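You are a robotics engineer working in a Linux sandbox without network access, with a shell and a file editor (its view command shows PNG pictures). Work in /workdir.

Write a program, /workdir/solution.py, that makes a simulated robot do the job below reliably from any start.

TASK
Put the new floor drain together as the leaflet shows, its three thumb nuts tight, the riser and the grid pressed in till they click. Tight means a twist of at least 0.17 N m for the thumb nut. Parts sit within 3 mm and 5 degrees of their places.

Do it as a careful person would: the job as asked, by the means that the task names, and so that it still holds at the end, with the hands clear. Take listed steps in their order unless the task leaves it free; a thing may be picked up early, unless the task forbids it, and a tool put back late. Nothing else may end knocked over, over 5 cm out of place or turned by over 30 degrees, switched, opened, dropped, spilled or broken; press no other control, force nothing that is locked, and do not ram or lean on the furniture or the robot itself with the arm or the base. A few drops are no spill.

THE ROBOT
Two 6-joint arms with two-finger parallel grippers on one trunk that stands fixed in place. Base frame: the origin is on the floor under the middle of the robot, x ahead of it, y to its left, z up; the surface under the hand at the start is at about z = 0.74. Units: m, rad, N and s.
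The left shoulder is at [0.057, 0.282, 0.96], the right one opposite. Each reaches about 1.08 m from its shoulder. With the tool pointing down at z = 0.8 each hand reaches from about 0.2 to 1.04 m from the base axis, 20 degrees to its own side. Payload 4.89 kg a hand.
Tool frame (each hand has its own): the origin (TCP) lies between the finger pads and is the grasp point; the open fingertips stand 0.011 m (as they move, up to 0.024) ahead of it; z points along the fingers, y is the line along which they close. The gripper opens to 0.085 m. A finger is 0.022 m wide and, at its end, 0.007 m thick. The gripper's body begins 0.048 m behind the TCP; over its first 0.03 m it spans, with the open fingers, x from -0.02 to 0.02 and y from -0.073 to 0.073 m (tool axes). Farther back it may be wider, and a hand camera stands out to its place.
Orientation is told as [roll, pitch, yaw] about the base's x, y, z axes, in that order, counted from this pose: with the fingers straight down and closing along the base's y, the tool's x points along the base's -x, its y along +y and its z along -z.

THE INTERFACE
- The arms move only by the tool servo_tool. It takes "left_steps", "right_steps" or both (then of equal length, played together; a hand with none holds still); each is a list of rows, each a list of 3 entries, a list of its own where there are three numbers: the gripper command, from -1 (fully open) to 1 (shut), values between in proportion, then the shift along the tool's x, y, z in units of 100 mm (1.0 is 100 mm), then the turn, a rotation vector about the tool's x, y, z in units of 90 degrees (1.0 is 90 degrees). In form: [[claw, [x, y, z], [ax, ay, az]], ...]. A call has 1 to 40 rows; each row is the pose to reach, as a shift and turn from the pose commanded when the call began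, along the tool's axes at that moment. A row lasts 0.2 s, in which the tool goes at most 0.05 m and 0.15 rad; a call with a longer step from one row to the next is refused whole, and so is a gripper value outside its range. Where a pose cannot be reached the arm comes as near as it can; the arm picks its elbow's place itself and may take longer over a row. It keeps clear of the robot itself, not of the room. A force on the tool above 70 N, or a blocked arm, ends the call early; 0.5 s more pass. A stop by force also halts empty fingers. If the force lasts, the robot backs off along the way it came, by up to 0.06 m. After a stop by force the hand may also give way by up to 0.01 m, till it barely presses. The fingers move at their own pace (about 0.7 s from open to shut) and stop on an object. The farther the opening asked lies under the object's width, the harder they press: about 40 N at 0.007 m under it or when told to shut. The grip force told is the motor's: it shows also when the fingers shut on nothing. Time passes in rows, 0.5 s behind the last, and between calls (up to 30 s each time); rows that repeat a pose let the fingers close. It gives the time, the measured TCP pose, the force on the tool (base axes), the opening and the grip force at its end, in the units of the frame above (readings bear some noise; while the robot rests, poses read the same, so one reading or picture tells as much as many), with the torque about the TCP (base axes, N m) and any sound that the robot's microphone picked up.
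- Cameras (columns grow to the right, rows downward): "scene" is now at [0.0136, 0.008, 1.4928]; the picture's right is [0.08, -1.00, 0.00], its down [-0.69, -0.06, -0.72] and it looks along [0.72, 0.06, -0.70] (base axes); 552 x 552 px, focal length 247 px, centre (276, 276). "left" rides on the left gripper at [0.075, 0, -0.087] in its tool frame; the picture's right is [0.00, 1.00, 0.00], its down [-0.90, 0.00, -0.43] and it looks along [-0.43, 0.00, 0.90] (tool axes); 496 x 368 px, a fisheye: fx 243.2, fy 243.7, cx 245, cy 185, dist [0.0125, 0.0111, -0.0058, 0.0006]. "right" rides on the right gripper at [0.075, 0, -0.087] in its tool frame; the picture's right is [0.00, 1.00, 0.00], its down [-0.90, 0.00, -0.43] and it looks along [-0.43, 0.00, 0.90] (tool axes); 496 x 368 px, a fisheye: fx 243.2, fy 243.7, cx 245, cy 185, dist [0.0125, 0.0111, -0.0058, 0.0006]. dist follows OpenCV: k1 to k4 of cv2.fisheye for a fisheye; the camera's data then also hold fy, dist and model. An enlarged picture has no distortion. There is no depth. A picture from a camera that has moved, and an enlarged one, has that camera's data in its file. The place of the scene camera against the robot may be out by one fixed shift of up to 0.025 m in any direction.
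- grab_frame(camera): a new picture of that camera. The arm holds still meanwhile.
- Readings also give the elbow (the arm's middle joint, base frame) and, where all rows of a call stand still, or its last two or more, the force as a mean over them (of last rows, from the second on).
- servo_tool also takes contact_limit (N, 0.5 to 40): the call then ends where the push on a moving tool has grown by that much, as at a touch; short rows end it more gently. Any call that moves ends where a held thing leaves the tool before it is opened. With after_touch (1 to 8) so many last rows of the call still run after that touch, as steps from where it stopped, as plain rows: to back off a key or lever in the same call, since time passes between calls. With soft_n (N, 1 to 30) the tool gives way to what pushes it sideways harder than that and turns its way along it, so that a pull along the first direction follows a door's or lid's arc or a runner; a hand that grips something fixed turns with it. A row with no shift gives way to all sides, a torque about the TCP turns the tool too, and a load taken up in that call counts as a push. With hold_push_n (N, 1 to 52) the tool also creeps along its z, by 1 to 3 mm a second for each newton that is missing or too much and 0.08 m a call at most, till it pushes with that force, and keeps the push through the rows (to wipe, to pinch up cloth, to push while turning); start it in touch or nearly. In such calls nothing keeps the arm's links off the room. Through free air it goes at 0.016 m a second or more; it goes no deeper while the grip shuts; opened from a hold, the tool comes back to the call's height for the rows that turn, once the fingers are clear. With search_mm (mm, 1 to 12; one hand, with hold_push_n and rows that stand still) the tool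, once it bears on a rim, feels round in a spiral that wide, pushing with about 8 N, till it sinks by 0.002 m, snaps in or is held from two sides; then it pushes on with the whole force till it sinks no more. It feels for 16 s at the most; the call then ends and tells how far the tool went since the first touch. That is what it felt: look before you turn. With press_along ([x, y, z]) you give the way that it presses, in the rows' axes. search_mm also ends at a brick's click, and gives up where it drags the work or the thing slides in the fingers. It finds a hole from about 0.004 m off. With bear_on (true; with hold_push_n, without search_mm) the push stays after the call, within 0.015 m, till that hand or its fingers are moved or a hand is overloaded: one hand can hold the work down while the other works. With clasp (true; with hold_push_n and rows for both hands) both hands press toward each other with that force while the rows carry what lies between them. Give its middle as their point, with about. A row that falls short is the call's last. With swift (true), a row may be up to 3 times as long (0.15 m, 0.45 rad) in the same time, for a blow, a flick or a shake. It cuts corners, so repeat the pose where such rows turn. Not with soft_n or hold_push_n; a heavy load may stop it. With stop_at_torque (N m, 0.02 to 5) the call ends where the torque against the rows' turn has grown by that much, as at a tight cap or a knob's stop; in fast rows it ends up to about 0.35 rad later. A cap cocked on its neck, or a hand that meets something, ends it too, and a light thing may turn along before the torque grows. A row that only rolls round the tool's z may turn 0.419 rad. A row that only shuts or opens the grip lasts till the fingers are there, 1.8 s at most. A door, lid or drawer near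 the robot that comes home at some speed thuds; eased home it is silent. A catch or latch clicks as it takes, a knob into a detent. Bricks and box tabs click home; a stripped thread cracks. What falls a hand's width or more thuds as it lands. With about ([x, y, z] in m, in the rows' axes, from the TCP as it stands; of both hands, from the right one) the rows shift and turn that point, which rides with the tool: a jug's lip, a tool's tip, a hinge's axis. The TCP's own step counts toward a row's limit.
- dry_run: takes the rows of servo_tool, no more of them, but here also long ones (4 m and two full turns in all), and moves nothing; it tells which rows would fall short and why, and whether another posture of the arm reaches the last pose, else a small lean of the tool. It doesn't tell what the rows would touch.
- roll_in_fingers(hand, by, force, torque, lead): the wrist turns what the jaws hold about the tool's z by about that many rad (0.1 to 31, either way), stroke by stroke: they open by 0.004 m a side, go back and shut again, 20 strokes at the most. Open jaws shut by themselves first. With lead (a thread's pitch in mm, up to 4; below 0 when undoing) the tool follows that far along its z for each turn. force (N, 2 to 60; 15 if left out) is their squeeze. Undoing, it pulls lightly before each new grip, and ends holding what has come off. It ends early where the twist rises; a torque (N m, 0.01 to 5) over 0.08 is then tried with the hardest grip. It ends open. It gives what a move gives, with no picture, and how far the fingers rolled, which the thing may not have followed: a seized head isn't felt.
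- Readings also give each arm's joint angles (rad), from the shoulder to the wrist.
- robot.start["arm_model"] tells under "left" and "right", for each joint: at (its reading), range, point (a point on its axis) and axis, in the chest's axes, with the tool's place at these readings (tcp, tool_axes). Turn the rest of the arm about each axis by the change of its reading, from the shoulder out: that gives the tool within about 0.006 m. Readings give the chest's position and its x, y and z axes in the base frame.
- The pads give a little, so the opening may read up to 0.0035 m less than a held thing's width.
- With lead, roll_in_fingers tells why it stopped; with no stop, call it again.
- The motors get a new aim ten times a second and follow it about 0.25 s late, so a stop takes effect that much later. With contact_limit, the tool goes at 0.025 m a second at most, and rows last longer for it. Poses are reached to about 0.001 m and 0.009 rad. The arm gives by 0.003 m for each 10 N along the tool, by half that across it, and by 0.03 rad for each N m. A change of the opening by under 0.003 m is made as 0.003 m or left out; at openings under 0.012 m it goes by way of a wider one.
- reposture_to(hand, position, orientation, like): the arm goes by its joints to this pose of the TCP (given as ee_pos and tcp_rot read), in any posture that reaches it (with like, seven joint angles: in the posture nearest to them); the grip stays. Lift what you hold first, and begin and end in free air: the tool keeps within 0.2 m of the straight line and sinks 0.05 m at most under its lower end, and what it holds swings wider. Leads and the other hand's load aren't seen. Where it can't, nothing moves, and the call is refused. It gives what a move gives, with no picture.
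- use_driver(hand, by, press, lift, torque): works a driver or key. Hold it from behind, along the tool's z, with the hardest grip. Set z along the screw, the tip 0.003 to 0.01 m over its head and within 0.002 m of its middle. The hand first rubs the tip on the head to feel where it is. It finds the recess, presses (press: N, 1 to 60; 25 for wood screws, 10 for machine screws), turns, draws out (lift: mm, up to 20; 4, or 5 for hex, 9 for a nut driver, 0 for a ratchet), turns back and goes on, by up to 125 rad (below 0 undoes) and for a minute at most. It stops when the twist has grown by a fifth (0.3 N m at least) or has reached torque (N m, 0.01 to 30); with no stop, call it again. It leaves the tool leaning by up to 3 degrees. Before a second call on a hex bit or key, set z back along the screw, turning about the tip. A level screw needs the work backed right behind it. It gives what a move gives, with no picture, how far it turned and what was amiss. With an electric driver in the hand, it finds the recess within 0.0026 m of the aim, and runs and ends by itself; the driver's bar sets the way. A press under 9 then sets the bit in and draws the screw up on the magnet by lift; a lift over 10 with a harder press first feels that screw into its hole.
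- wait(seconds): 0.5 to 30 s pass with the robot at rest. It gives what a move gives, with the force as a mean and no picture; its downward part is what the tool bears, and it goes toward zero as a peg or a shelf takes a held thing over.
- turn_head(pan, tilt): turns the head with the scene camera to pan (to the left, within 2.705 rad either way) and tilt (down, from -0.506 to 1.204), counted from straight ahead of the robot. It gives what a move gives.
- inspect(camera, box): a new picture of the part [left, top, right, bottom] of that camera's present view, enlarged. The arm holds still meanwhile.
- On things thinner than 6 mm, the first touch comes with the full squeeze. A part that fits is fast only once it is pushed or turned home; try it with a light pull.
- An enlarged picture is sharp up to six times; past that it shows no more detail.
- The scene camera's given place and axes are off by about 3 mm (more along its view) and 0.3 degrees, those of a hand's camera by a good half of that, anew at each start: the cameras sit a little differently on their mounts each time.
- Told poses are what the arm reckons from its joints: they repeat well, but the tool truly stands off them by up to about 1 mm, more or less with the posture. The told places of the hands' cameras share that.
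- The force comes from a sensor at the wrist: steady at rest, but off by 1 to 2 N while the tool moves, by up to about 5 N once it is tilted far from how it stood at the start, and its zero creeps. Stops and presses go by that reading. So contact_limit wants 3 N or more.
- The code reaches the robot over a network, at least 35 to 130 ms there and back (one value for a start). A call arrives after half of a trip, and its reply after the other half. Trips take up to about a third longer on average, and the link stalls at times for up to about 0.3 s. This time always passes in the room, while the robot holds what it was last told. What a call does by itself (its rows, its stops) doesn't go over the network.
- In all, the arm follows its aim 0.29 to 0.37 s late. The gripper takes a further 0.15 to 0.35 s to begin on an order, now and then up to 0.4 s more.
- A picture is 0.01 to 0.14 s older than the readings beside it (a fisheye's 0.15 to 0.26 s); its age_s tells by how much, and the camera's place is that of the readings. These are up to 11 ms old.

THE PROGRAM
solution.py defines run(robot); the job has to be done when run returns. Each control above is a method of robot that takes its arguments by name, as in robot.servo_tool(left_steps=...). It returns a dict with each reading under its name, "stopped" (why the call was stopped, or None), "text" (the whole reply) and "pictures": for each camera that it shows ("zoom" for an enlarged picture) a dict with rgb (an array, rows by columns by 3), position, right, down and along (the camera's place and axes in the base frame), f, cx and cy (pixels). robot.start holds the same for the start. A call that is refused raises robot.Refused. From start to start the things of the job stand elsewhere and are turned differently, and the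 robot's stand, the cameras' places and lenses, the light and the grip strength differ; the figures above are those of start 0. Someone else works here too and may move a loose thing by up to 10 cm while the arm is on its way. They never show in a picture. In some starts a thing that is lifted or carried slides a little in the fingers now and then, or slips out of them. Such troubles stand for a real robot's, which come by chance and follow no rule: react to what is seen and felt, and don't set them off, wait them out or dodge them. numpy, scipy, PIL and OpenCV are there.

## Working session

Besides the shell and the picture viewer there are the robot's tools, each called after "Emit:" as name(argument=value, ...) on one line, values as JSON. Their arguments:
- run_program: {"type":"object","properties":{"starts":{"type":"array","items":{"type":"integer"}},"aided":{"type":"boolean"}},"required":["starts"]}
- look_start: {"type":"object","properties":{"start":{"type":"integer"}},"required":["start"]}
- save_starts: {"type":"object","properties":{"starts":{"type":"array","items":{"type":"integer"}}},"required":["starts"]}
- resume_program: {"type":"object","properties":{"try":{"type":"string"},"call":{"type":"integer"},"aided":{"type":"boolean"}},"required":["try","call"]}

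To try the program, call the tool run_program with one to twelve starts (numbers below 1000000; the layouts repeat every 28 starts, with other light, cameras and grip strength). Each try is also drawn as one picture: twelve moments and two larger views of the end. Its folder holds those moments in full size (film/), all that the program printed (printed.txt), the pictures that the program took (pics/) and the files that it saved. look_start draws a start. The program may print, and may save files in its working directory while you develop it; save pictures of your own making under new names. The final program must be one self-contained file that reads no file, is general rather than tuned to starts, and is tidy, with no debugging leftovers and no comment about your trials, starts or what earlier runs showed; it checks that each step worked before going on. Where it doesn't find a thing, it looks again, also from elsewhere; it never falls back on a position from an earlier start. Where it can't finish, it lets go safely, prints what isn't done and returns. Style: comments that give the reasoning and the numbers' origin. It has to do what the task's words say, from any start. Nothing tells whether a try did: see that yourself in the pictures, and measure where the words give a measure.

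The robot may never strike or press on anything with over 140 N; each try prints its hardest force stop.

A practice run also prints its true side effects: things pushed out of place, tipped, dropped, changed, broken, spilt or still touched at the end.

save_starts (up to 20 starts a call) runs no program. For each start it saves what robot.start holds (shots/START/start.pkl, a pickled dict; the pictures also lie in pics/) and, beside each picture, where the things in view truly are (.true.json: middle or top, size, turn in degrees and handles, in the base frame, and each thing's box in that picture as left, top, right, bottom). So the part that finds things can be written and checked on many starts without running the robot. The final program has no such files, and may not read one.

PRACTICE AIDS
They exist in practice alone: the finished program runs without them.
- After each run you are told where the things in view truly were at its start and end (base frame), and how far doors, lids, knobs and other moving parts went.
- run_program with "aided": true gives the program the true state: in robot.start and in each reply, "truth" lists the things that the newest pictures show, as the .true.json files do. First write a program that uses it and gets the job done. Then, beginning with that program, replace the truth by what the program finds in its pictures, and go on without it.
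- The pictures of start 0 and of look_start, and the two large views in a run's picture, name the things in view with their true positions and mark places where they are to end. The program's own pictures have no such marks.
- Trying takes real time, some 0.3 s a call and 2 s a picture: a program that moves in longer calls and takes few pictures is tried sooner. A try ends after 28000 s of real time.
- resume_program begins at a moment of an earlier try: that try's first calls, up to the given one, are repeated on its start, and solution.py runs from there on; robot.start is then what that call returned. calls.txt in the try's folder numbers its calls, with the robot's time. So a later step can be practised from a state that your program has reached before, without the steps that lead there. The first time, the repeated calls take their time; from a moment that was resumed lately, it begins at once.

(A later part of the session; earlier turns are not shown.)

```bash
cd /workdir; cat src/p1_head.py
```

```text
"""Puts the floor drain together in the leaflet's order.

Trap cup, seal, clamp ring, three thumb nuts, riser, sieve and grid go onto the loose pot one by one.
Every part is a body of revolution, so a few tubes describe it; fitting their outline to the pictures
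of the hand cameras gives its pose to within a millimetre. Each part is measured on the table, again
in the fingers together with the drain, is lowered by touch, and is then checked on its seat.
Whatever goes wrong raises a Mishap: the hands let go, look afresh, and take the step up again.

Units are m, rad, N and s. Poses are in the robot's base frame unless said otherwise.
"""
from collections import namedtuple
from dataclasses import dataclass, replace
from itertools import groupby, product

import cv2
import numpy as np
from scipy.ndimage import gaussian_filter1d, grey_closing
from scipy.spatial.transform import Rotation

UP = np.array([0.0, 0.0, 1.0])
TABLE = 0.74  # the height of the work surface, as given with the task


# ---------------------------------------------------------------- Geometry

def turn(vector):
    """The rotation matrix of a rotation vector."""
    return Rotation.from_rotvec(vector).as_matrix()


def heading(angle):
    """Level unit vectors at these angles from the x axis."""
    return np.stack([np.cos(angle), np.sin(angle), np.zeros_like(angle, float)], -1)


def around(count):
    """So many angles, evenly round the circle."""
    return np.arange(count) * 2 * np.pi / count


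def unit(vectors):
    return vectors / np.linalg.norm(vectors, axis=-1, keepdims=True)


def apart(a, b):
    """The distance between places, seen from above."""
    return np.linalg.norm(a[..., :2] - b[..., :2], axis=-1)


def wrap(angle, period=2 * np.pi):
    return (angle + period / 2) % period - period / 2


def best_of(options, cost):
    """The option that costs least, or None if each costs infinitely much."""
    costs = [cost(option) for option in options]
    return options[int(np.argmin(costs))] if costs and np.isfinite(min(costs)) else None


class Pose:
    """A place p with axes R (as columns)."""

    def __init__(self, p, R=np.eye(3)):
        self.p, self.R = np.array(p, float), R
        self.x, self.y, self.z = R.T

    def __mul__(self, other):
        return Pose(self.outward(other.p), self.R @ other.R)

    def __add__(self, shift):
        return Pose(self.p + shift, self.R)

    def inverse(self):
        return Pose(-self.p @ self.R, self.R.T)

    def outward(self, points):
        return points @ self.R.T + self.p

    def inward(self, points):
        return (points - self.p) @ self.R

    def spun(self, angle):
        """The same, turned about its own z."""
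        return Pose(self.p, self.R @ turn(angle * UP))

    @property
    def yaw(self):
        return np.arctan2(self.x[1], self.x[0])

    @property
    def tilt(self):
        """The angle between z and straight up: 0 for a part that stands upright."""
        return np.arccos(np.clip(self.z[2], -1, 1))

    @property
    def slant(self):
        """The angle between z and straight down: 0 for a hand whose fingers point down."""
        return np.pi - self.tilt

    @property
    def lean(self):
        """The level rotation vector that takes straight down to z."""
        axis = np.cross(-UP, self.z)
        return axis * self.slant / max(np.linalg.norm(axis), 1e-9)


# ---------------------------------------------------------------- The parts

# A way to hold a part: the pads close on a wall or body of this width, at this radius from the axis
# and this height; the fingertips sink so far past that, but not below the floor; the hand may lean
# against the part's axis by so much.
Grip = namedtuple('Grip', 'radius width height sink floor lean')


@dataclass(frozen=True)
class Part:
    """A body of revolution. Its pose is that of the middle of its foot, z being up when it is fitted."""
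    name: str
    tubes: tuple          # its shape: (inner radius, outer radius, low, high) each
    face: tuple = None    # what it shows from above: inner radius, outer radius, height
    tint: tuple = None    # log(red / green) and log(blue / green), the table counting as white
    shade: float = None   # for grey parts, log brightness against the table's
    grips: tuple = ()     # the first is the one it is fitted with
    seat: float = 0.0     # the height of its foot above the table when fitted
    entry: float = 0.0    # how far above that it can first meet the drain
    slack: float = 0.0    # how far above that it may come to rest and still be in place
    lean: float = 0.0     # the hand's lean that the drain has room for
    turns: int = 36       # in how many ways round it fits

    @property
    def radius(self):
        return max(tube[1] for tube in self.tubes)

    @property
    def height(self):
        return max(tube[3] for tube in self.tubes)

    def middle(self, pose):
        return pose.p + self.height / 2 * pose.z

    def rims(self, pose):
        """Points on the outer edges of its tubes."""
        return pose.outward(np.vstack([outer * heading(around(24)) + height * UP
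                                       for _, outer, low, high in self.tubes for height in (low, high)]))


# Sizes and colours are measured on the parts themselves, in enlarged pictures and with the fingers.
POT = Part('pot', ((0, .050, 0, .004), (.046, .050, 0, .059), (.046, .076, .050, .056)),
           face=(.066, .076, .056), tint=(-.04, .03), shade=-0.6,
           grips=(Grip(.061, .030, .056, .006, .050, 0.4),))
# The pot's mouth leaves the fingers little room, so the cup is held by its top 11 mm.
CUP = Part('trap cup', ((0, .0272, 0, .002), (0, .028, .002, .044)),
           face=(0, .028, .025), tint=(-.55, -.03),
           grips=(Grip(0, .056, .040, .007, .002, 1.1), Grip(0, .056, .024, .008, .002, 2.2)),
           seat=.004, entry=.055, slack=.002)
SEAL = Part('seal', ((.0524, .0595, 0, .0018), (.0505, .0595, .0018, .005)),
            face=(.0505, .0595, .003), tint=(0, 0), shade=-1.2,
            grips=(Grip(.0547, .0095, .005, .0035, .0007, 0.2), Grip(.0547, .0095, .0025, .006, -1, 1.3)),
            seat=.056, entry=.019, slack=.005)
RING = Part('clamp ring', ((.0487, .076, 0, .002), (.0458, .076, .002, .008)),
            face=(.046, .076, .006), tint=(-.48, .48),
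            grips=(Grip(.0603, .030, .008, .0073, .0007, 0.4), Grip(.0603, .030, .004, .007, -1, 1.3)),
            seat=.061, entry=.014, slack=.004, turns=3)
# A nut comes to rest on the stud's top, 6 mm above its seat, till it is turned.
NUT = Part('thumb nut', ((0, .008, 0, .005), (0, .012, .005, .017)),
           face=(0, .012, .014), tint=(.26, -1.2),
           grips=(Grip(0, .024, .011, .006, .001, 2.2),), seat=.069, entry=.006, slack=.008)
RISER = Part('riser', ((0, .0175, 0, .042), (0, .0445, .042, .052), (.043, .0502, .052, .084)),
             face=(.02, .050, .07), tint=(.04, -.1),
             grips=(Grip(.0465, .0085, .080, .016, .058, 0.9), Grip(0, .035, .018, .008, .001, 2.2)),
             seat=.018, entry=.055, slack=.008)
SIEVE = Part('sieve', ((0, .040, 0, .0012), (.0395, .0413, .0012, .014), (0, .007, 0, .029)),
             face=(0, .0415, .010), tint=(.64, -.82),
             grips=(Grip(0, .014, .022, .012, .010, 1.1), Grip(0, .0826, .007, .006, .001, 2.2)),
             seat=.067, entry=.036, slack=.004, lean=.28)
# The leaflet has the grid's bars square to the outlet.
GRID = Part('grid', ((0, .044, 0, .0025), (0, .0468, .0025, .0048), (0, .014, 0, .017)),
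            face=(.036, .0465, .004), tint=(.04, -.1),
            grips=(Grip(0, .028, .013, .007, .006, 1.0),), seat=.097, entry=.006, slack=.006, lean=.21, turns=4)
ORDER = (CUP, SEAL, RING, NUT, NUT, NUT, RISER, SIEVE, GRID)

# The pot's x points along its outlet; its three studs stand 60, 180 and 300 degrees from there.
STUDS = np.radians([60, 180, 300])
STUD_CIRCLE = 0.064
STUD = Part('stud', ((0, .003, .056, .075),))
OUTLET = Part('outlet', ((0, .023, .050, .098),))
OUTLET_PLACE = Pose([0, 0, .025], turn(np.array([0, np.pi / 2, 0])))
REST = Part('rest', ((0, .085, 0, .012),))  # seal and ring lie ready on a wooden stand each
ROD = Part('leaflet', ((0, .02, -.22, .22),))  # as an obstacle, the leaflet is a row of these


def fingertip(opening):
    """How far the fingertips stand ahead of the TCP: they swing on 57 mm links, from 11 mm when open."""
    return min(0.024, 0.011 + np.sqrt(0.05714 ** 2 - (opening / 2 - 0.004925) ** 2) - 0.043045)
```

```bash
cd /workdir; cat src/p2*.py
```

```text
# ---------------------------------------------------------------- Seeing

# How far a fit may stray from the pose it starts at: along x, y, z (m) and about them (rad).
ON_TABLE = (0.01, 0.01, 1e-4, 1e-4, 1e-4, 1e-4)
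LEVEL = (0.01, 0.01, 0.002, 1e-4, 1e-4, 1e-4)
ANY_HEIGHT = (0.01, 0.01, 0.01, 1e-4, 1e-4, 1e-4)
IN_HAND = (0.005, 0.005, 0.005, 0.05, 0.05, 1e-4)
ANY_WAY = (0.01, 0.01, 0.01, 0.4, 0.4, 0.4)
GOOD_FIT = 0.5  # the share of an outline that has to lie on edges; a true fit has 0.6 to 1


def covers(part, pose, eye, points, reach=np.inf):
    """Which rays from the eye through the points meet the part, within reach times their length."""
    start = pose.inward(eye)
    way = pose.inward(points) - start
    rise = np.where(np.abs(way[..., 2]) < 1e-9, 1e-9, way[..., 2])
    nearest = -(way[..., :2] @ start[:2]) / np.maximum((way[..., :2] ** 2).sum(-1), 1e-12)

    def radius(t):
        return np.linalg.norm(start[:2] + t[..., None] * way[..., :2], axis=-1)

    hit = np.zeros(points.shape[:-1], bool)
    for inner, outer, low, high in part.tubes:
        first, last = np.sort([(low - start[2]) / rise, (high - start[2]) / rise], axis=0)
        first, last = np.maximum(first, 0), np.minimum(last, reach)
        hit |= ((first <= last) & (radius(np.clip(nearest, first, last)) <= outer)
                & (np.maximum(radius(first), radius(last)) >= inner))
    return hit


def outline(part, pose, eye):
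    """Points of the part's silhouette, with the directions out of it and along it."""
    angles = around(120)
    circles = [(r, h) for inner, outer, low, high in part.tubes for r in (inner, outer) if r
               for h in np.linspace(low, high, 2 + int((high - low) / 0.005))]
    points = pose.outward(np.vstack([r * heading(angles) + h * UP for r, h in circles]))
    along = np.tile(heading(angles + np.pi / 2), (len(circles), 1)) @ pose.R.T
    across = unit(np.cross(points - eye, along))
    before, behind = (covers(part, pose, eye, points + s * across) for s in (-5e-5, 5e-5))
    edge = before != behind
    out = across * np.where(before, 1, -1)[:, None]
    if part is NUT:  # brass that faces down mirrors what it stands on, and shows no colour
        edge &= out[:, 2] > -0.12
    return points[edge], out[edge], along[edge]


class Camera:
    """Where things fall in a hand camera's picture, and what stands before them."""

    def __init__(self, lens, place, tool, opening, screens):
        self.lens, self.place, self.tool, self.opening = lens, place, tool, opening
        self.eye = place.p
        self.screens = list(screens)  # parts that may hide something, with their poses

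    def pixels(self, points):
        lens = self.lens
        x, y, z = np.moveaxis(self.place.inward(points), -1, 0)
        if lens.get('model') == 'fisheye':
            off_axis = np.maximum(np.hypot(x, y), 1e-9)
            angle = np.arctan2(off_axis, z)
            scale = angle * np.polyval([*lens['dist'][::-1], 1], angle ** 2) / off_axis
        else:
            scale = 1 / np.maximum(z, 1e-6)
        return lens['cx'] + lens['f'] * x * scale, lens['cy'] + lens.get('fy', lens['f']) * y * scale

    def shows(self, points):
        """Which points are in the picture, and hidden neither by the hand nor by a screen."""
        u, v = self.pixels(points)
        rows, columns = self.lens['rgb'].shape[:2]
        shown = (u > 2) & (u < columns - 2) & (v > 2) & (v < rows - 2)
        shown &= unit(points - self.eye) @ self.place.z > 0.5  # the fisheye is black past 60 degrees
        # Each ray is tested where it crosses five slices of the gripper, which has 2 mm to spare.
        eye, ends, tip = self.tool.inward(self.eye), self.tool.inward(points), fingertip(self.opening)
        for x in (0.02, 0.012, 0.004, -0.004, -0.012):
            share = (eye[0] - x) / np.maximum(eye[0] - ends[..., 0], 1e-6)
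            side = np.abs(eye[1] + share * (ends[..., 1] - eye[1])) - self.opening / 2
            back = tip - (eye[2] + share * (ends[..., 2] - eye[2]))
            finger = (x < 0.02) & (back > -0.002) & (side > -0.002) & (side < np.where(back < 0.016, 0.010, 0.017))
            knuckle = ((back > 0.036) & (side < np.minimum(back - 0.012, 0.075 - self.opening / 2))
                       & ((side > -0.002 - (back - 0.036) * self.opening / 0.1) | (back > tip + 0.045)))
            shown &= ~((share < 1.02) & (finger | knuckle))
        for part, pose in self.screens:
            shown &= ~covers(part, pose, self.eye, points, 0.99)
        return shown


class View(Camera):
    """A picture, and the measurements that can be made in it."""

    def __init__(self, picture, white, offset, tool, opening, screens=()):
        axes = np.transpose([picture['right'], picture['down'], picture['along']])
        super().__init__(picture, Pose(picture['position'] + tool.R @ offset, axes), tool, opening, screens)
        # In logarithms against the table's colour, the light's strength and cast drop out.
        colours = cv2.GaussianBlur(picture['rgb'].astype(np.float32), (0, 0), 0.7)
        self.logs = np.log(colours / np.float32(white) + 0.02)
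        self.light = self.logs.mean(2)
        self.tint = self.logs[..., [0, 2]] - self.logs[..., [1]]
        self.glare = np.clip((colours[..., :2].min(2) - 240) / 12, 0, 1)
        self.likenesses = {}

    def sample(self, image, points):
        u, v = (np.float32(c - 0.5).reshape(len(points), -1) for c in self.pixels(points))
        values = cv2.remap(image, u, v, cv2.INTER_LINEAR, borderMode=cv2.BORDER_REPLICATE)
        return values.reshape(points.shape[:-1] + image.shape[2:])

    def likeness(self, part):
        """An image that is near 1 where the picture has the part's colour and near 0 on the table."""
        if part not in self.likenesses:
            tint = np.float32(part.tint)
            size = np.linalg.norm(tint)
            if part.shade:
                like = self.light / np.float32(part.shade)
            elif size > 0.2:
                like = np.clip(1 - np.linalg.norm(self.tint - tint, axis=2) / size, 0, 1)
                if part is NUT and self.glare.mean() < 0.25:  # a lamp's image bleaches the brass
                    like = np.maximum(like, self.glare)
            else:  # cream: a little warm and bright, and not the fringe of something much warmer
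                warmth = self.tint @ tint / size ** 2
                pale = np.clip((4 - cv2.dilate(warmth, np.ones((5, 5)))) / 1.5, 0, 1)
                like = np.clip(warmth, 0, 1.2) * pale * np.clip(2 * (self.light + 1.3), 0, 1)
            self.likenesses[part] = like
        return self.likenesses[part]

    def evidence(self, part):
        """The likeness for a blind search: without what is known to have the same colour."""
        like = self.likeness(part)
        if part is SEAL:  # a dark line, not the dark pot or the fingers
            size = int(0.02 * self.lens['f'] / (self.eye[2] - TABLE)) | 1
            like = 2 * cv2.morphologyEx(like, cv2.MORPH_TOPHAT, cv2.getStructuringElement(cv2.MORPH_ELLIPSE, (size, size)))
            like -= np.clip(np.linalg.norm(self.tint, axis=2) / 0.2 - 1, 0, 2)
        like = np.clip(like, 0, 1)
        for other, pose in self.screens:
            if other is ROD or other.tint == part.tint:
                corners = np.int32(np.transpose(self.pixels(other.rims(pose))).clip(-5000, 5000))
                cv2.fillConvexPoly(like, cv2.convexHull(corners), 0.2)
        like[[0, -1]] = like[:, [0, -1]] = 0.2
        return cv2.GaussianBlur(like, (0, 0), 0.002 * self.lens['f'] / (self.eye[2] - TABLE))

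    def edges(self, part, pose, search):
        """Looks for the part's edges near its outline.

        Returns a row for each point in sight, and the count of those that are not. A row holds how the
        point moves outward with the pose (six numbers), how far out the edge lies, how clear that is
        (0 to 1), how far it was looked for, and the size of a pixel there.
        """
        pixel = np.linalg.norm(pose.p - self.eye) / self.lens['f']
        width = max(search, 4 * pixel)
        points, out, along = outline(part, pose, self.eye)
        shown = self.shows(points + 3 * pixel * out) & self.shows(points - pixel * out)
        if not shown.any():
            return np.zeros((0, 10)), len(shown)
        points, out, along = points[shown], out[shown], along[shown]
        offsets, gap = np.linspace(-1.5 * width, 1.5 * width, 61, retstep=True)
        lines = points[:, None] + offsets[:, None] * out[:, None]
        profile = np.mean([self.sample(self.likeness(part), lines + s * pixel * along[:, None]) for s in range(-2, 3)], 0)
        blur = max(pixel, width / 12) / gap
        drop = -3 * blur * gaussian_filter1d(profile, blur, order=1, mode='nearest')
        if part.shade and pixel < 0.0007:
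            # A grey part may be lighter than its own shadow: close up, sharpness counts more than sign.
            sharp = drop - gaussian_filter1d(drop, 4 * blur, mode='nearest')
            drop = 2.5 * np.maximum(sharp, -0.6 * sharp)
        best = np.argmax(drop * np.exp(-0.5 * (offsets / width) ** 2), 1).clip(1, 59)
        before, peak, after = (drop[np.arange(len(best)), best + k] for k in (-1, 0, 1))
        between = (before - after) / np.minimum(2 * (before - 2 * peak + after), -1e-9)
        return np.column_stack([out, np.cross(points - pose.p, out), offsets[best] + gap * between.clip(-1, 1),
                                np.clip(peak / 0.4, 0, 1), np.tile([width, pixel], (len(best), 1))]), np.sum(~shown)

    def is_grey(self, part, pose):
        """Whether the picture is without colour where a grey part would be."""
        wall = pose.outward(part.grips[0].radius * heading(around(36)) + part.face[2] * UP)
        shown = self.shows(wall)
        grey = np.linalg.norm(self.sample(self.tint, wall) - part.tint, axis=1) < 0.25
        return np.sum(grey & shown) >= 0.7 * np.sum(shown)

    def find(self, part, middle, reach):
        """Places at the middle's height and within reach of it where the part seems to stand upright."""
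        inner, outer, height = part.face
        cell = 0.003 if reach > 0.3 else 0.002
        span = np.arange(-reach - outer - 0.01, reach + outer + 0.01, cell)
        grid = middle + np.dstack([*np.meshgrid(span, span), np.full((len(span),) * 2, height)])
        like = self.likeness(part)
        if part.shade:
            like = like - np.clip(np.linalg.norm(self.tint, axis=2) / 0.2 - 1, 0, 1)
        shown = np.float32(self.shows(grid))
        like = self.sample(like, grid) * shown
        # On this map from above, the part's face has to stand out from a 9 mm band round it.
        half = int((outer + 0.009) / cell)
        radius = np.hypot(*np.mgrid[-half:half + 1, -half:half + 1]) * cell
        means, enough = [], apart(grid, middle) < reach
        for zone in ((radius >= inner) & (radius < outer), (radius > outer) & (radius <= half * cell)):
            kernel = np.float32(zone / zone.sum())
            share = cv2.filter2D(shown, -1, kernel)
            means.append(cv2.filter2D(like, -1, kernel) / np.maximum(share, 1e-3))
            enough &= share > 0.4
        score = (means[0] - means[1]) * enough
        places = []
        while len(places) < 8 and score.max() > 0.25:
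            peak = grid[np.unravel_index(score.argmax(), score.shape)]
            places.append(Pose(peak - height * UP))
            score[apart(grid, peak) < 0.018] = 0
        return places

    def pin_strength(self, tops, pose, radius, length):
        """How clearly a round pin or hole, along the pose's z, shows with its top at each place."""
        side = unit(np.cross(tops - self.eye, pose.z))[:, None]
        depths = np.arange(0.002, length, 0.002)[:, None]
        rim = np.broadcast_to(heading(around(16)) @ pose.R.T, (len(tops), 16, 3))
        out = np.hstack([rim, *(np.repeat(s * side, len(depths), 1) for s in (1, -1))])
        points = tops[:, None] + radius * out - np.vstack([np.zeros((16, 1)), depths, depths]) * pose.z
        step = self.sample(self.logs, points + 0.0005 * out) - self.sample(self.logs, points - 0.0005 * out)
        return np.mean(np.tanh(np.linalg.norm(step, axis=2) / 0.4) * self.shows(points), 1)

    def align_pins(self, pose, pins, within=np.pi / 3):
        """The pose, turned till pins or holes show at its stud places, and how clearly they do.

        Each pin is the angle of its stud place, the height of its top, its radius and its length.
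        """
        angles = np.linspace(-np.pi / 3, np.pi / 3, 600, endpoint=False)
        strength = sum(self.pin_strength(pose.outward(STUD_CIRCLE * heading(angles + stud) + top * UP), pose, *size)
                       for stud, top, *size in pins)
        strength = gaussian_filter1d(strength, 1.5, mode='nearest')
        best = np.argmax(strength * (np.abs(angles) <= within))
        return pose.spun(angles[best]), strength[best] - np.median(strength)

    def align_holes(self, ring):
        """The clamp ring's pose, turned till its stud places lie on its 7 mm holes."""
        return self.align_pins(ring, [(stud, RING.height, 0.0035, 0) for stud in STUDS])[0]

    def align_bars(self, grid):
        """The grid's pose, turned till its x runs along a bar."""
        span = np.arange(-0.035, 0.035, 0.0005)
        x, y = np.meshgrid(span, span)
        points = grid.outward(np.dstack([x, y, np.full_like(x, 0.0048)]))
        slope_y, slope_x = np.gradient(cv2.GaussianBlur(self.sample(self.light, points), (0, 0), 1))
        slope = (slope_x + 1j * slope_y)[(np.abs(np.hypot(x, y) - 0.028) < 0.006) & self.shows(points)]
        # The bars' edges face four ways, which add up once their angles are taken four times.
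        return grid.spun(np.angle(np.sum(slope ** 4 / (np.abs(slope) ** 2 + 1e-9))) / 4)

    def outlet_strength(self, pot):
        """How much darker than the table beside it the picture is where this pose has the outlet."""
        points = pot.outward(np.array([[[x, y, 0.035] for y in (-0.032, -0.008, 0.008, 0.032)]
                                       for x in (0.086, 0.090, 0.094)]))
        seen = (self.shows(points) & ~covers(POT, pot, self.eye, points)).all(1)
        return np.sum(self.sample(self.light, points) @ [1, -1, -1, 1] * seen)


def fit(views, part, pose, spread, search=0.008):
    """Moves the pose till the part's outline lies on its edges; returns it and the share that does."""
    prior, moved = 1 / np.array(spread) ** 2, np.zeros(6)
    for narrowing in (1, 1, 0.5, 0.25, 0.12, 0):
        rows, hidden = zip(*(view.edges(part, pose, search * narrowing) for view in views))
        rows, hidden = np.vstack(rows), sum(hidden)
        if len(rows) < max(12, 0.25 * hidden):
            return pose, 0.0
        slope, (found, trust, width, pixel) = rows[:, :6], rows[:, 6:].T
        step = np.zeros(6)
        for share in (1, 0.5, 0.3, 0.2, 0.15, 0.15):  # edges that disagree with the rest lose their weight
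            scale = np.maximum(share * width, pixel)
            weight = trust / (1 + ((found - slope @ step) / scale) ** 2) ** 2 / (3 * scale) ** 2
            step = np.linalg.solve(slope.T * weight @ slope + np.diag(prior), slope.T @ (weight * found) - prior * moved)
        moved += step
        pose = Pose(pose.p + step[:3], turn(step[3:]) @ pose.R)
    if part.shade and not all(view.is_grey(part, pose) for view in views):
        return pose, 0.0
    agree = np.sum(trust * (np.abs(found - slope @ step) < np.maximum(1.5 * pixel, 0.0005)))
    return pose, agree / (len(rows) + 0.25 * hidden)


def search(views, part, middle, reach):
    """Poses, any way up, that lay the part's body on its colour in all views; the best first."""
    random = np.random.default_rng(0)
    body = np.vstack([max(outer - 0.003, (inner + outer) / 2) * heading(around(12) + share) + (low + share * (high - low)) * UP
                      for inner, outer, low, high in part.tubes for share in (0.25, 0.75)]) - part.height / 2 * UP
    maps = [view.evidence(part) for view in views]

    def support(points):
        return np.mean([view.sample(evidence, points) for view, evidence in zip(views, maps)], 0)

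    def score(places, turns):
        points = places[:, None] + body @ turns.as_matrix().transpose(0, 2, 1)
        return support(points).mean(1) - 20 * np.maximum(TABLE - points[..., 2].min(1), 0)

    seeds = [*middle[:2], TABLE] + random.uniform((-reach, -reach, 0), (reach, reach, 0.13), (600, 200, 3))
    seeds = seeds.reshape(-1, 3)[np.argsort(-support(seeds), axis=None)[:300 if reach > 0.3 else 3000]]
    turns = Rotation.from_rotvec(unit(random.normal(size=(6000, 3))) * random.uniform(0, np.pi, (6000, 1)))
    places = random.choice(seeds, 6000) - turns.apply(random.choice(body, 6000))
    best = np.argsort(-score(places, turns))[:120]
    places, turns = places[best], turns[best]
    for size in np.geomspace(0.4, 0.03, 14):
        tries = np.repeat(np.arange(120), 16)
        steps = size * random.normal(size=(len(tries), 6)) * (np.arange(len(tries)) % 16 > 0)[:, None]
        places, turns = places[tries] + 0.4 * part.radius * steps[:, :3], Rotation.from_rotvec(steps[:, 3:]) * turns[tries]
        scores = score(places, turns).reshape(120, 16)
        best = scores.argmax(1) + 16 * np.arange(120)
        places, turns = places[best], turns[best]
    poses = []
    for k in np.argsort(-scores.max(1)):
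        pose = Pose(places[k], turns[int(k)].as_matrix())
        if scores[k].max() > 0.3 and all(np.linalg.norm(pose.p - other.p) > 0.01 or abs(pose.z @ other.z) < 0.95 for other in poses):
            poses.append(pose)
    return [pose + -part.height / 2 * pose.z for pose in poses]


def flipped(part, pose):
    return pose * Pose(part.height * UP, np.diag([1.0, -1.0, -1.0]))


def discern(views, part, pose):
    """The pose of a part that lies near the given one, any way up, and the quality of its fit."""
    best = fit(views, part, pose, ANY_WAY, 0.005)
    if best[1] > 0.75 and part.rims(best[0])[:, 2].min() > TABLE - 0.002:
        return best
    fits = [(best[0], best[1] + 0.05)]
    for start in search(views, part, part.middle(pose), 0.08)[:8]:
        for start in (start, flipped(part, start)):
            if part not in (SEAL, RING) or start.z[2] > 0:
                fits.append(fit(views, part, start, ANY_WAY, 0.005))
    return max(fits, key=lambda result: result[1] - 50 * max(TABLE - 0.001 - part.rims(result[0])[:, 2].min(), 0))


def leaflet_face(across, up):
    """Points of the leaflet's front, from the middle of its foot: it leans back by 20 degrees."""
    return np.stack(np.broadcast_arrays(up * np.sin(0.35), across, up * np.cos(0.35)), -1).reshape(-1, 3)


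def find_leaflet(views):
    """Where the leaflet, a tent card with a front of 0.42 by 0.28 m, stands; None if it isn't seen."""
    across, up = np.linspace(-0.19, 0.19, 9), np.linspace(0.03, 0.25, 5)
    inside, outside = (np.vstack([leaflet_face(across, s), leaflet_face(0.21 - s, up), leaflet_face(s - 0.21, up)])
                       for s in (0.012, -0.012))
    feet = np.stack(np.meshgrid(np.arange(0.75, 1.3, 0.012), np.arange(-0.45, 0.45, 0.012), TABLE), -1).reshape(-1, 1, 3)
    brights = [cv2.GaussianBlur(view.likeness(GRID) + view.light, (0, 0), 1.5) for view in views]
    best, leaflet = 0.1, None
    for yaw in np.arange(-0.5, 0.51, 0.05):  # its paper is brighter and warmer than what is round it
        on, off = (feet + points @ turn(yaw * UP).T for points in (inside, outside))
        score = np.mean([np.clip(view.sample(bright, on) - view.sample(bright, off), -0.6, 0.6)
                         * view.shows(on) * view.shows(off) for view, bright in zip(views, brights)], (0, 2))
        if score.max() > best:
            best, leaflet = score.max(), Pose(feet[score.argmax(), 0], turn(yaw * UP))
    return leaflet
```

```bash
cd /workdir; cat src/p3*.py src/p4*.py
```

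```text
# ---------------------------------------------------------------- The arms

class Mishap(Exception):
    """A step went wrong; it is begun again after a fresh look."""


@dataclass(eq=False)
class Thing:
    """A part that isn't fitted yet."""
    part: Part
    pose: Pose
    sure: bool = True  # False once it may have fallen or toppled, till it is measured again


HAND_DOWN = np.diag([-1.0, 1.0, -1.0])
OPEN = 0.085
STRETCH = 0.808  # shoulder to wrist, 9 mm short of the straight arm in arm_model
TWIST = 2.75     # how far the hand is turned to either side of the arm's plane, inside the joint's range


def hand_axes(yaw, lean=np.zeros(3)):
    """Fingers down, turned by yaw about the vertical, then leant by a level rotation vector."""
    return turn(lean) @ turn(yaw * UP) @ HAND_DOWN


class Link:
    """Calls the robot's controls, keeps the latest readings and counts the clicks that were heard."""

    def __init__(self, robot):
        self.robot, self.readings, self.clicks = robot, dict(robot.start), 0

    def __call__(self, control, **arguments):
        try:
            reply = getattr(self.robot, control)(**arguments)
        except self.robot.Refused as refusal:
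            raise Mishap(f'{control} was refused: {refusal}') from None
        self.readings.update(reply)
        self.clicks += any(word in str(reply.get('heard')) for word in ('snap', 'click'))
        return reply


class Arm:
    """One arm with its gripper and camera. The link lengths in here are those of arm_model."""

    def __init__(self, link, name, side):
        self.link, self.name, self.side = link, name, side
        self.base = np.array([0.06, 0.42 * side, 0.96])  # on the first joint's axis, at the second's height
        self.claw = -1.0
        self.load = self.grip = self.hold = None  # the thing in the fingers, how it's held, its pose in the tool
        self.lens = link.readings['pictures'][name]
        axes = np.transpose([self.lens[axis] for axis in ('right', 'down', 'along')])
        self.mount = self.tool.inverse() * Pose(self.lens['position'], axes)
        self.offset = np.zeros(3)  # how far the camera sits off its told place, in the tool's axes
        self.white = None

    def read(self, what):
        return np.array(self.link.readings[f'{self.name}_{what}'])

    @property
    def tool(self):
        return Pose(self.read('ee_pos'), Rotation.from_euler('xyz', self.read('tcp_rot')).as_matrix() @ HAND_DOWN)

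    @property
    def opening(self):
        return float(self.read('width'))

    def wrist(self, tool):
        """The azimuth of the arm's plane and the middle of the first wrist joint."""
        way = tool.p - 0.2422 * tool.z - self.base
        azimuth = np.arctan2(way[1], way[0]) + self.side * np.arcsin(min(0.134 / np.hypot(*way[:2]), 1))
        return azimuth, self.base + way - 0.0998 * unit(np.cross(tool.z, heading(azimuth + np.pi / 2)))

    def stretch(self, tool):
        azimuth, joint = self.wrist(tool)
        return np.hypot((joint - self.base) @ heading(azimuth), joint[2] - self.base[2])

    def within_reach(self, tool):
        """The pose, drawn toward the robot till the arm reaches it."""
        while self.stretch(tool) > STRETCH and apart(tool.p, self.base) > 0.5:
            tool += -0.003 * heading(self.wrist(tool)[0])
        return tool

    def twist(self, tool):
        """How far the hand is turned out of the arm's plane, its lean aside."""
        return wrap(Pose(tool.p, turn(-tool.lean) @ tool.R @ HAND_DOWN).yaw - self.wrist(tool)[0])

    def yaw(self, tool):
        """The hand's yaw, counted so that it runs on smoothly over the wrist's range."""
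        return self.wrist(tool)[0] + self.twist(tool)

    def upright(self, place, twist=0.0):
        """The tool's pose at the place with the fingers down and the wrist at this twist."""
        return Pose(place, hand_axes(self.wrist(Pose(place, HAND_DOWN))[0] + twist))

    def between(self, start, goal, shares):
        """Poses on the straight way to the goal; the hand turns the way round that the wrist allows."""
        first, last = (np.array([*tool.p, self.yaw(tool), *tool.lean]) for tool in (start, goal))
        return [Pose(step[:3], hand_axes(step[3], step[4:])) for step in first + np.outer(shares, last - first)]

    def balls(self, tool, opening):
        """Balls (x, y, z, radius) that fill hand, camera and wrist; the first 16 are the fingers."""
        tip, half = fingertip(opening), opening / 2
        fingers = [(x * (0.011 - r), y * (half + r), tip - back, r) for x in (1, -1) for y in (1, -1)
                   for back, r in ((0.0035, 0.0035), (0.012, 0.0045), (0.024, 0.0075))]
        fingers += [(0, y * (half + r), tip - back, r) for y in (1, -1) for back, r in ((0.0035, 0.0035), (0.034, 0.009))]
        hand = np.array([*fingers,
                         *[(0, y * (half + 0.014), tip - 0.05, 0.018) for y in (1, -1)],
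                         *[(0, y * (0.032 + half / 2), -0.064, 0.022) for y in (1, -1)],
                         (0.075, 0, -0.087, 0.026), (0.05, 0, -0.11, 0.022),
                         (0, 0, -0.085, 0.041), (0, 0, -0.14, 0.044), (0, 0, -0.19, 0.052), (0, 0, -0.25, 0.057)])
        hand[:, :3] = tool.outward(hand[:, :3])
        azimuth, joint = self.wrist(tool)
        outer = self.side * heading(azimuth + np.pi / 2)
        return np.vstack([hand, *([*(joint + shift * outer), 0.057] for shift in (0, 0.065, 0.13))])

    def undersides(self, tool):
        """Level discs (x, y, z, radius) beneath hand and load."""
        discs = self.balls(tool, self.grip.width if self.load else 0.04)
        discs[:, 2] -= discs[:, 3]
        if self.load:
            x, y, _, radius, bottom = bounds(self.load.part, tool * self.hold)
            discs = np.vstack([discs, [x, y, bottom, radius]])
        return discs

    def row(self, step=Pose((0, 0, 0))):
        return [self.claw, (step.p * 10).tolist(), (Rotation.from_matrix(step.R).as_rotvec() * 2 / np.pi).tolist()]

    def play(self, rows, **options):
        """Runs rows of servo_tool, and checks that the load is still there."""
        reply = self.link('servo_tool', **{f'{self.name}_steps': rows}, **options)
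        if self.load:
            thing = self.load
            thing.pose = self.tool * self.hold
            if self.opening < self.grip.width - 0.005:  # the pads give by 3.5 mm at most
                thing.sure, self.load = False, None
                raise Mishap(f'the {thing.part.name} slipped out of the fingers')
        return reply

    def aim_fingers(self, opening):
        """Sets the opening that the fingers take with the next move."""
        self.claw = float(np.clip(1 - 2 * opening / OPEN, -1, 1))

    def set_fingers(self, opening):
        self.aim_fingers(opening)
        self.play([self.row()])

    def release(self):
        """Lets the load go, by no more than the fingers have room for inside the drain."""
        thing, self.load = self.load, None
        self.set_fingers(self.grip.width + (0.005 if thing.part is CUP else 0.009))

    def move(self, goal, touch=None, settle=0, pace=0.045):
        """Goes straight to the goal, then rests for so many rows; with touch (N) it goes slowly and stops there."""
        for _ in range(4):
            here = self.tool
            angle = abs(self.yaw(goal) - self.yaw(here)) + np.linalg.norm(goal.lean - here.lean)
            count = int(max(np.linalg.norm(goal.p - here.p) / pace, angle / 0.14)) + 1
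            # 21 rows stay under half a turn, past which a rotation vector would wrap round.
            rows = [self.row(here.inverse() * pose)
                    for pose in self.between(here, goal, np.arange(1, min(count, 21) + 1) / count)]
            stopped = self.play(rows + rows[-1:] * settle, **({'contact_limit': touch} if touch else {}))['stopped']
            if stopped and not touch:
                raise Mishap(f'the {self.name} hand was stopped: {stopped}')
            # Just after a push, the pose that rows count from lies up to 1 cm off the measured one.
            if stopped or (count <= 21 and (touch or np.linalg.norm(self.tool.p - goal.p) < 0.006)):
                return
        raise Mishap(f'the {self.name} hand falls short of its goal')

    def roll(self, angle, opening, **options):
        """Sets the fingers, then turns about the tool's z; forward it follows the studs' 1 mm thread."""
        self.aim_fingers(opening)
        count = int(abs(angle) / 0.41) + 1
        return self.play([[self.claw, [0, 0, max(a, 0) / (2 * np.pi) * 0.01], [0, 0, a * 2 / np.pi]]
                          for a in np.linspace(0, angle, count + 1).tolist()], **options)

    def push_down(self, force, **options):
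        self.play([self.row()] * 5, hold_push_n=force, press_along=(-UP @ self.tool.R).tolist(), **options)

    def camera(self, tool, screens=()):
        """What the camera would have in view from this pose of the tool."""
        held = [(self.load.part, tool * self.hold)] if self.load else []
        return Camera(self.lens, tool * self.mount + tool.R @ self.offset, tool, self.opening, [*screens, *held])

    def look(self, part=None, pose=None, screens=(), margin=0.014):
        """A picture: the whole view, or enlarged round a part at a pose."""
        if part is None:
            picture = self.link('grab_frame', camera=self.name)['pictures'][self.name]
        else:
            rim = (part.radius + margin) * heading(around(24))
            u, v = self.camera(self.tool).pixels(pose.outward(np.vstack([rim, rim + part.height * UP])))
            rows, columns = self.lens['rgb'].shape[:2]
            box = [int(np.clip(u.min(), 0, columns - 40)), int(np.clip(v.min(), 0, rows - 40)),
                   int(np.clip(u.max(), 40, columns)), int(np.clip(v.max(), 40, rows))]
            picture = self.link('inspect', camera=self.name, box=box)['pictures']['zoom']
        if self.white is None:  # the first picture is taken high over the table, which fills its middle
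            self.white = np.median(picture['rgb'][60:200, 120:380], (0, 1))
        held = [(self.load.part, self.load.pose)] if self.load and part is not self.load.part else []
        return View(picture, self.white, self.offset, self.tool, self.opening, [*screens, *held])


# ---------------------------------------------------------------- Room for the hands

def bounds(part, pose):
    """The upright cylinder round a part: x, y, top, radius, bottom."""
    rims, middle = part.rims(pose), part.middle(pose)
    return (*middle[:2], rims[:, 2].max(), apart(rims, middle).max(), rims[:, 2].min())


def posts_of(placed):
    """Parts with their poses as posts that stand on the table: x, y, top, radius."""
    return np.reshape([bounds(part, pose)[:4] for part, pose in placed], (-1, 4))


def tubes_of(placed):
    """Parts with their poses as tubes: place, axis, inner and outer radius, low, high."""
    return np.reshape([(*pose.p, *pose.z, *tube) for part, pose in placed for tube in part.tubes], (-1, 10))


def clearance(balls, tubes):
    """The least gap between balls and tubes."""
    way = balls[:, None, :3] - tubes[:, :3]
    along = np.sum(way * tubes[:, 3:6], -1)
    out = np.sqrt(np.maximum(np.sum(way ** 2, -1) - along ** 2, 0))
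    inner, outer, low, high = tubes[:, 6:].T
    return np.min(np.hypot(out - out.clip(inner, outer), along - along.clip(low, high)) - balls[:, 3:], initial=1.0)


def headroom(discs, posts, margin=0.012):
    """How far each set of level discs has to rise to pass over the posts."""
    near = apart(discs[..., None, :], posts) < discs[..., 3:] + posts[:, 3] + margin
    return np.max((posts[:, 2] + margin - discs[..., 2:3]) * near, axis=(-1, -2), initial=0)


LEANS = (0, 0.12, 0.2, 0.28, 0.4, 0.5, 0.6, 0.7, 0.8, 0.9, 1.0, 1.1, 1.3, 1.6, 1.9, 2.05, 2.2)
MOST_SLANT = 1.12  # slanted farther, the wrist comes down to the table


def ways_to_hold(part, pose, grip, leans=LEANS):
    """Poses of the tool for a grip, each with its lean against the part's axis."""
    leans = sorted({sign * lean for lean in leans if lean <= grip.lean for sign in (1, -1)})
    tip = fingertip(grip.width)
    for angle, hand, lean in product(around(24), (1, -1) if grip.radius else (1,), leans):
        axes = hand_axes(angle + hand * np.pi / 2, lean * heading(angle))
        end = grip.radius * heading(angle) + grip.height * UP + grip.sink * axes[:, 2]
        if abs(lean) < np.pi / 2:  # leaning, a corner of the 22 mm wide finger comes lowest
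            end[2] = max(end[2], grip.floor + 0.011 * abs(np.sin(lean)))
        tool = pose * Pose(end - tip * axes[:, 2], axes)
        if tool.slant < MOST_SLANT:
            corner = tool.p[2] + tip * tool.z[2] - 0.011 * abs(tool.x[2]) - (grip.width / 2 + 0.015) * abs(tool.y[2])
            if corner > TABLE - 0.01:
                yield tool + max(TABLE + 0.0007 - corner, 0) * UP, abs(lean)


def burden(arm, tool, opening, tubes, twist=0.0):
    """How unwelcome a pose of the hand is; infinite if it is out of reach or something is in the way.

    The weights put an upright hand first, then room round it, then a bent arm and the wanted twist.
    """
    stretch = max(arm.stretch(tool), arm.stretch(tool + 0.03 * UP))
    if stretch > STRETCH or tool.slant > MOST_SLANT or abs(arm.twist(tool)) > TWIST:
        return np.inf
    balls = arm.balls(tool, opening)
    heights = balls[:, 2] - balls[:, 3] - TABLE
    gap = min(clearance(balls, tubes), heights[16:].min())
    if gap < 0.0005 or heights.min() < 0:
        return np.inf
    return (6 * tool.slant + 0.03 / min(gap + 0.003, 0.028) + 20 * max(stretch - 0.78, 0)
            + 0.2 * abs(arm.twist(tool) - twist))
```

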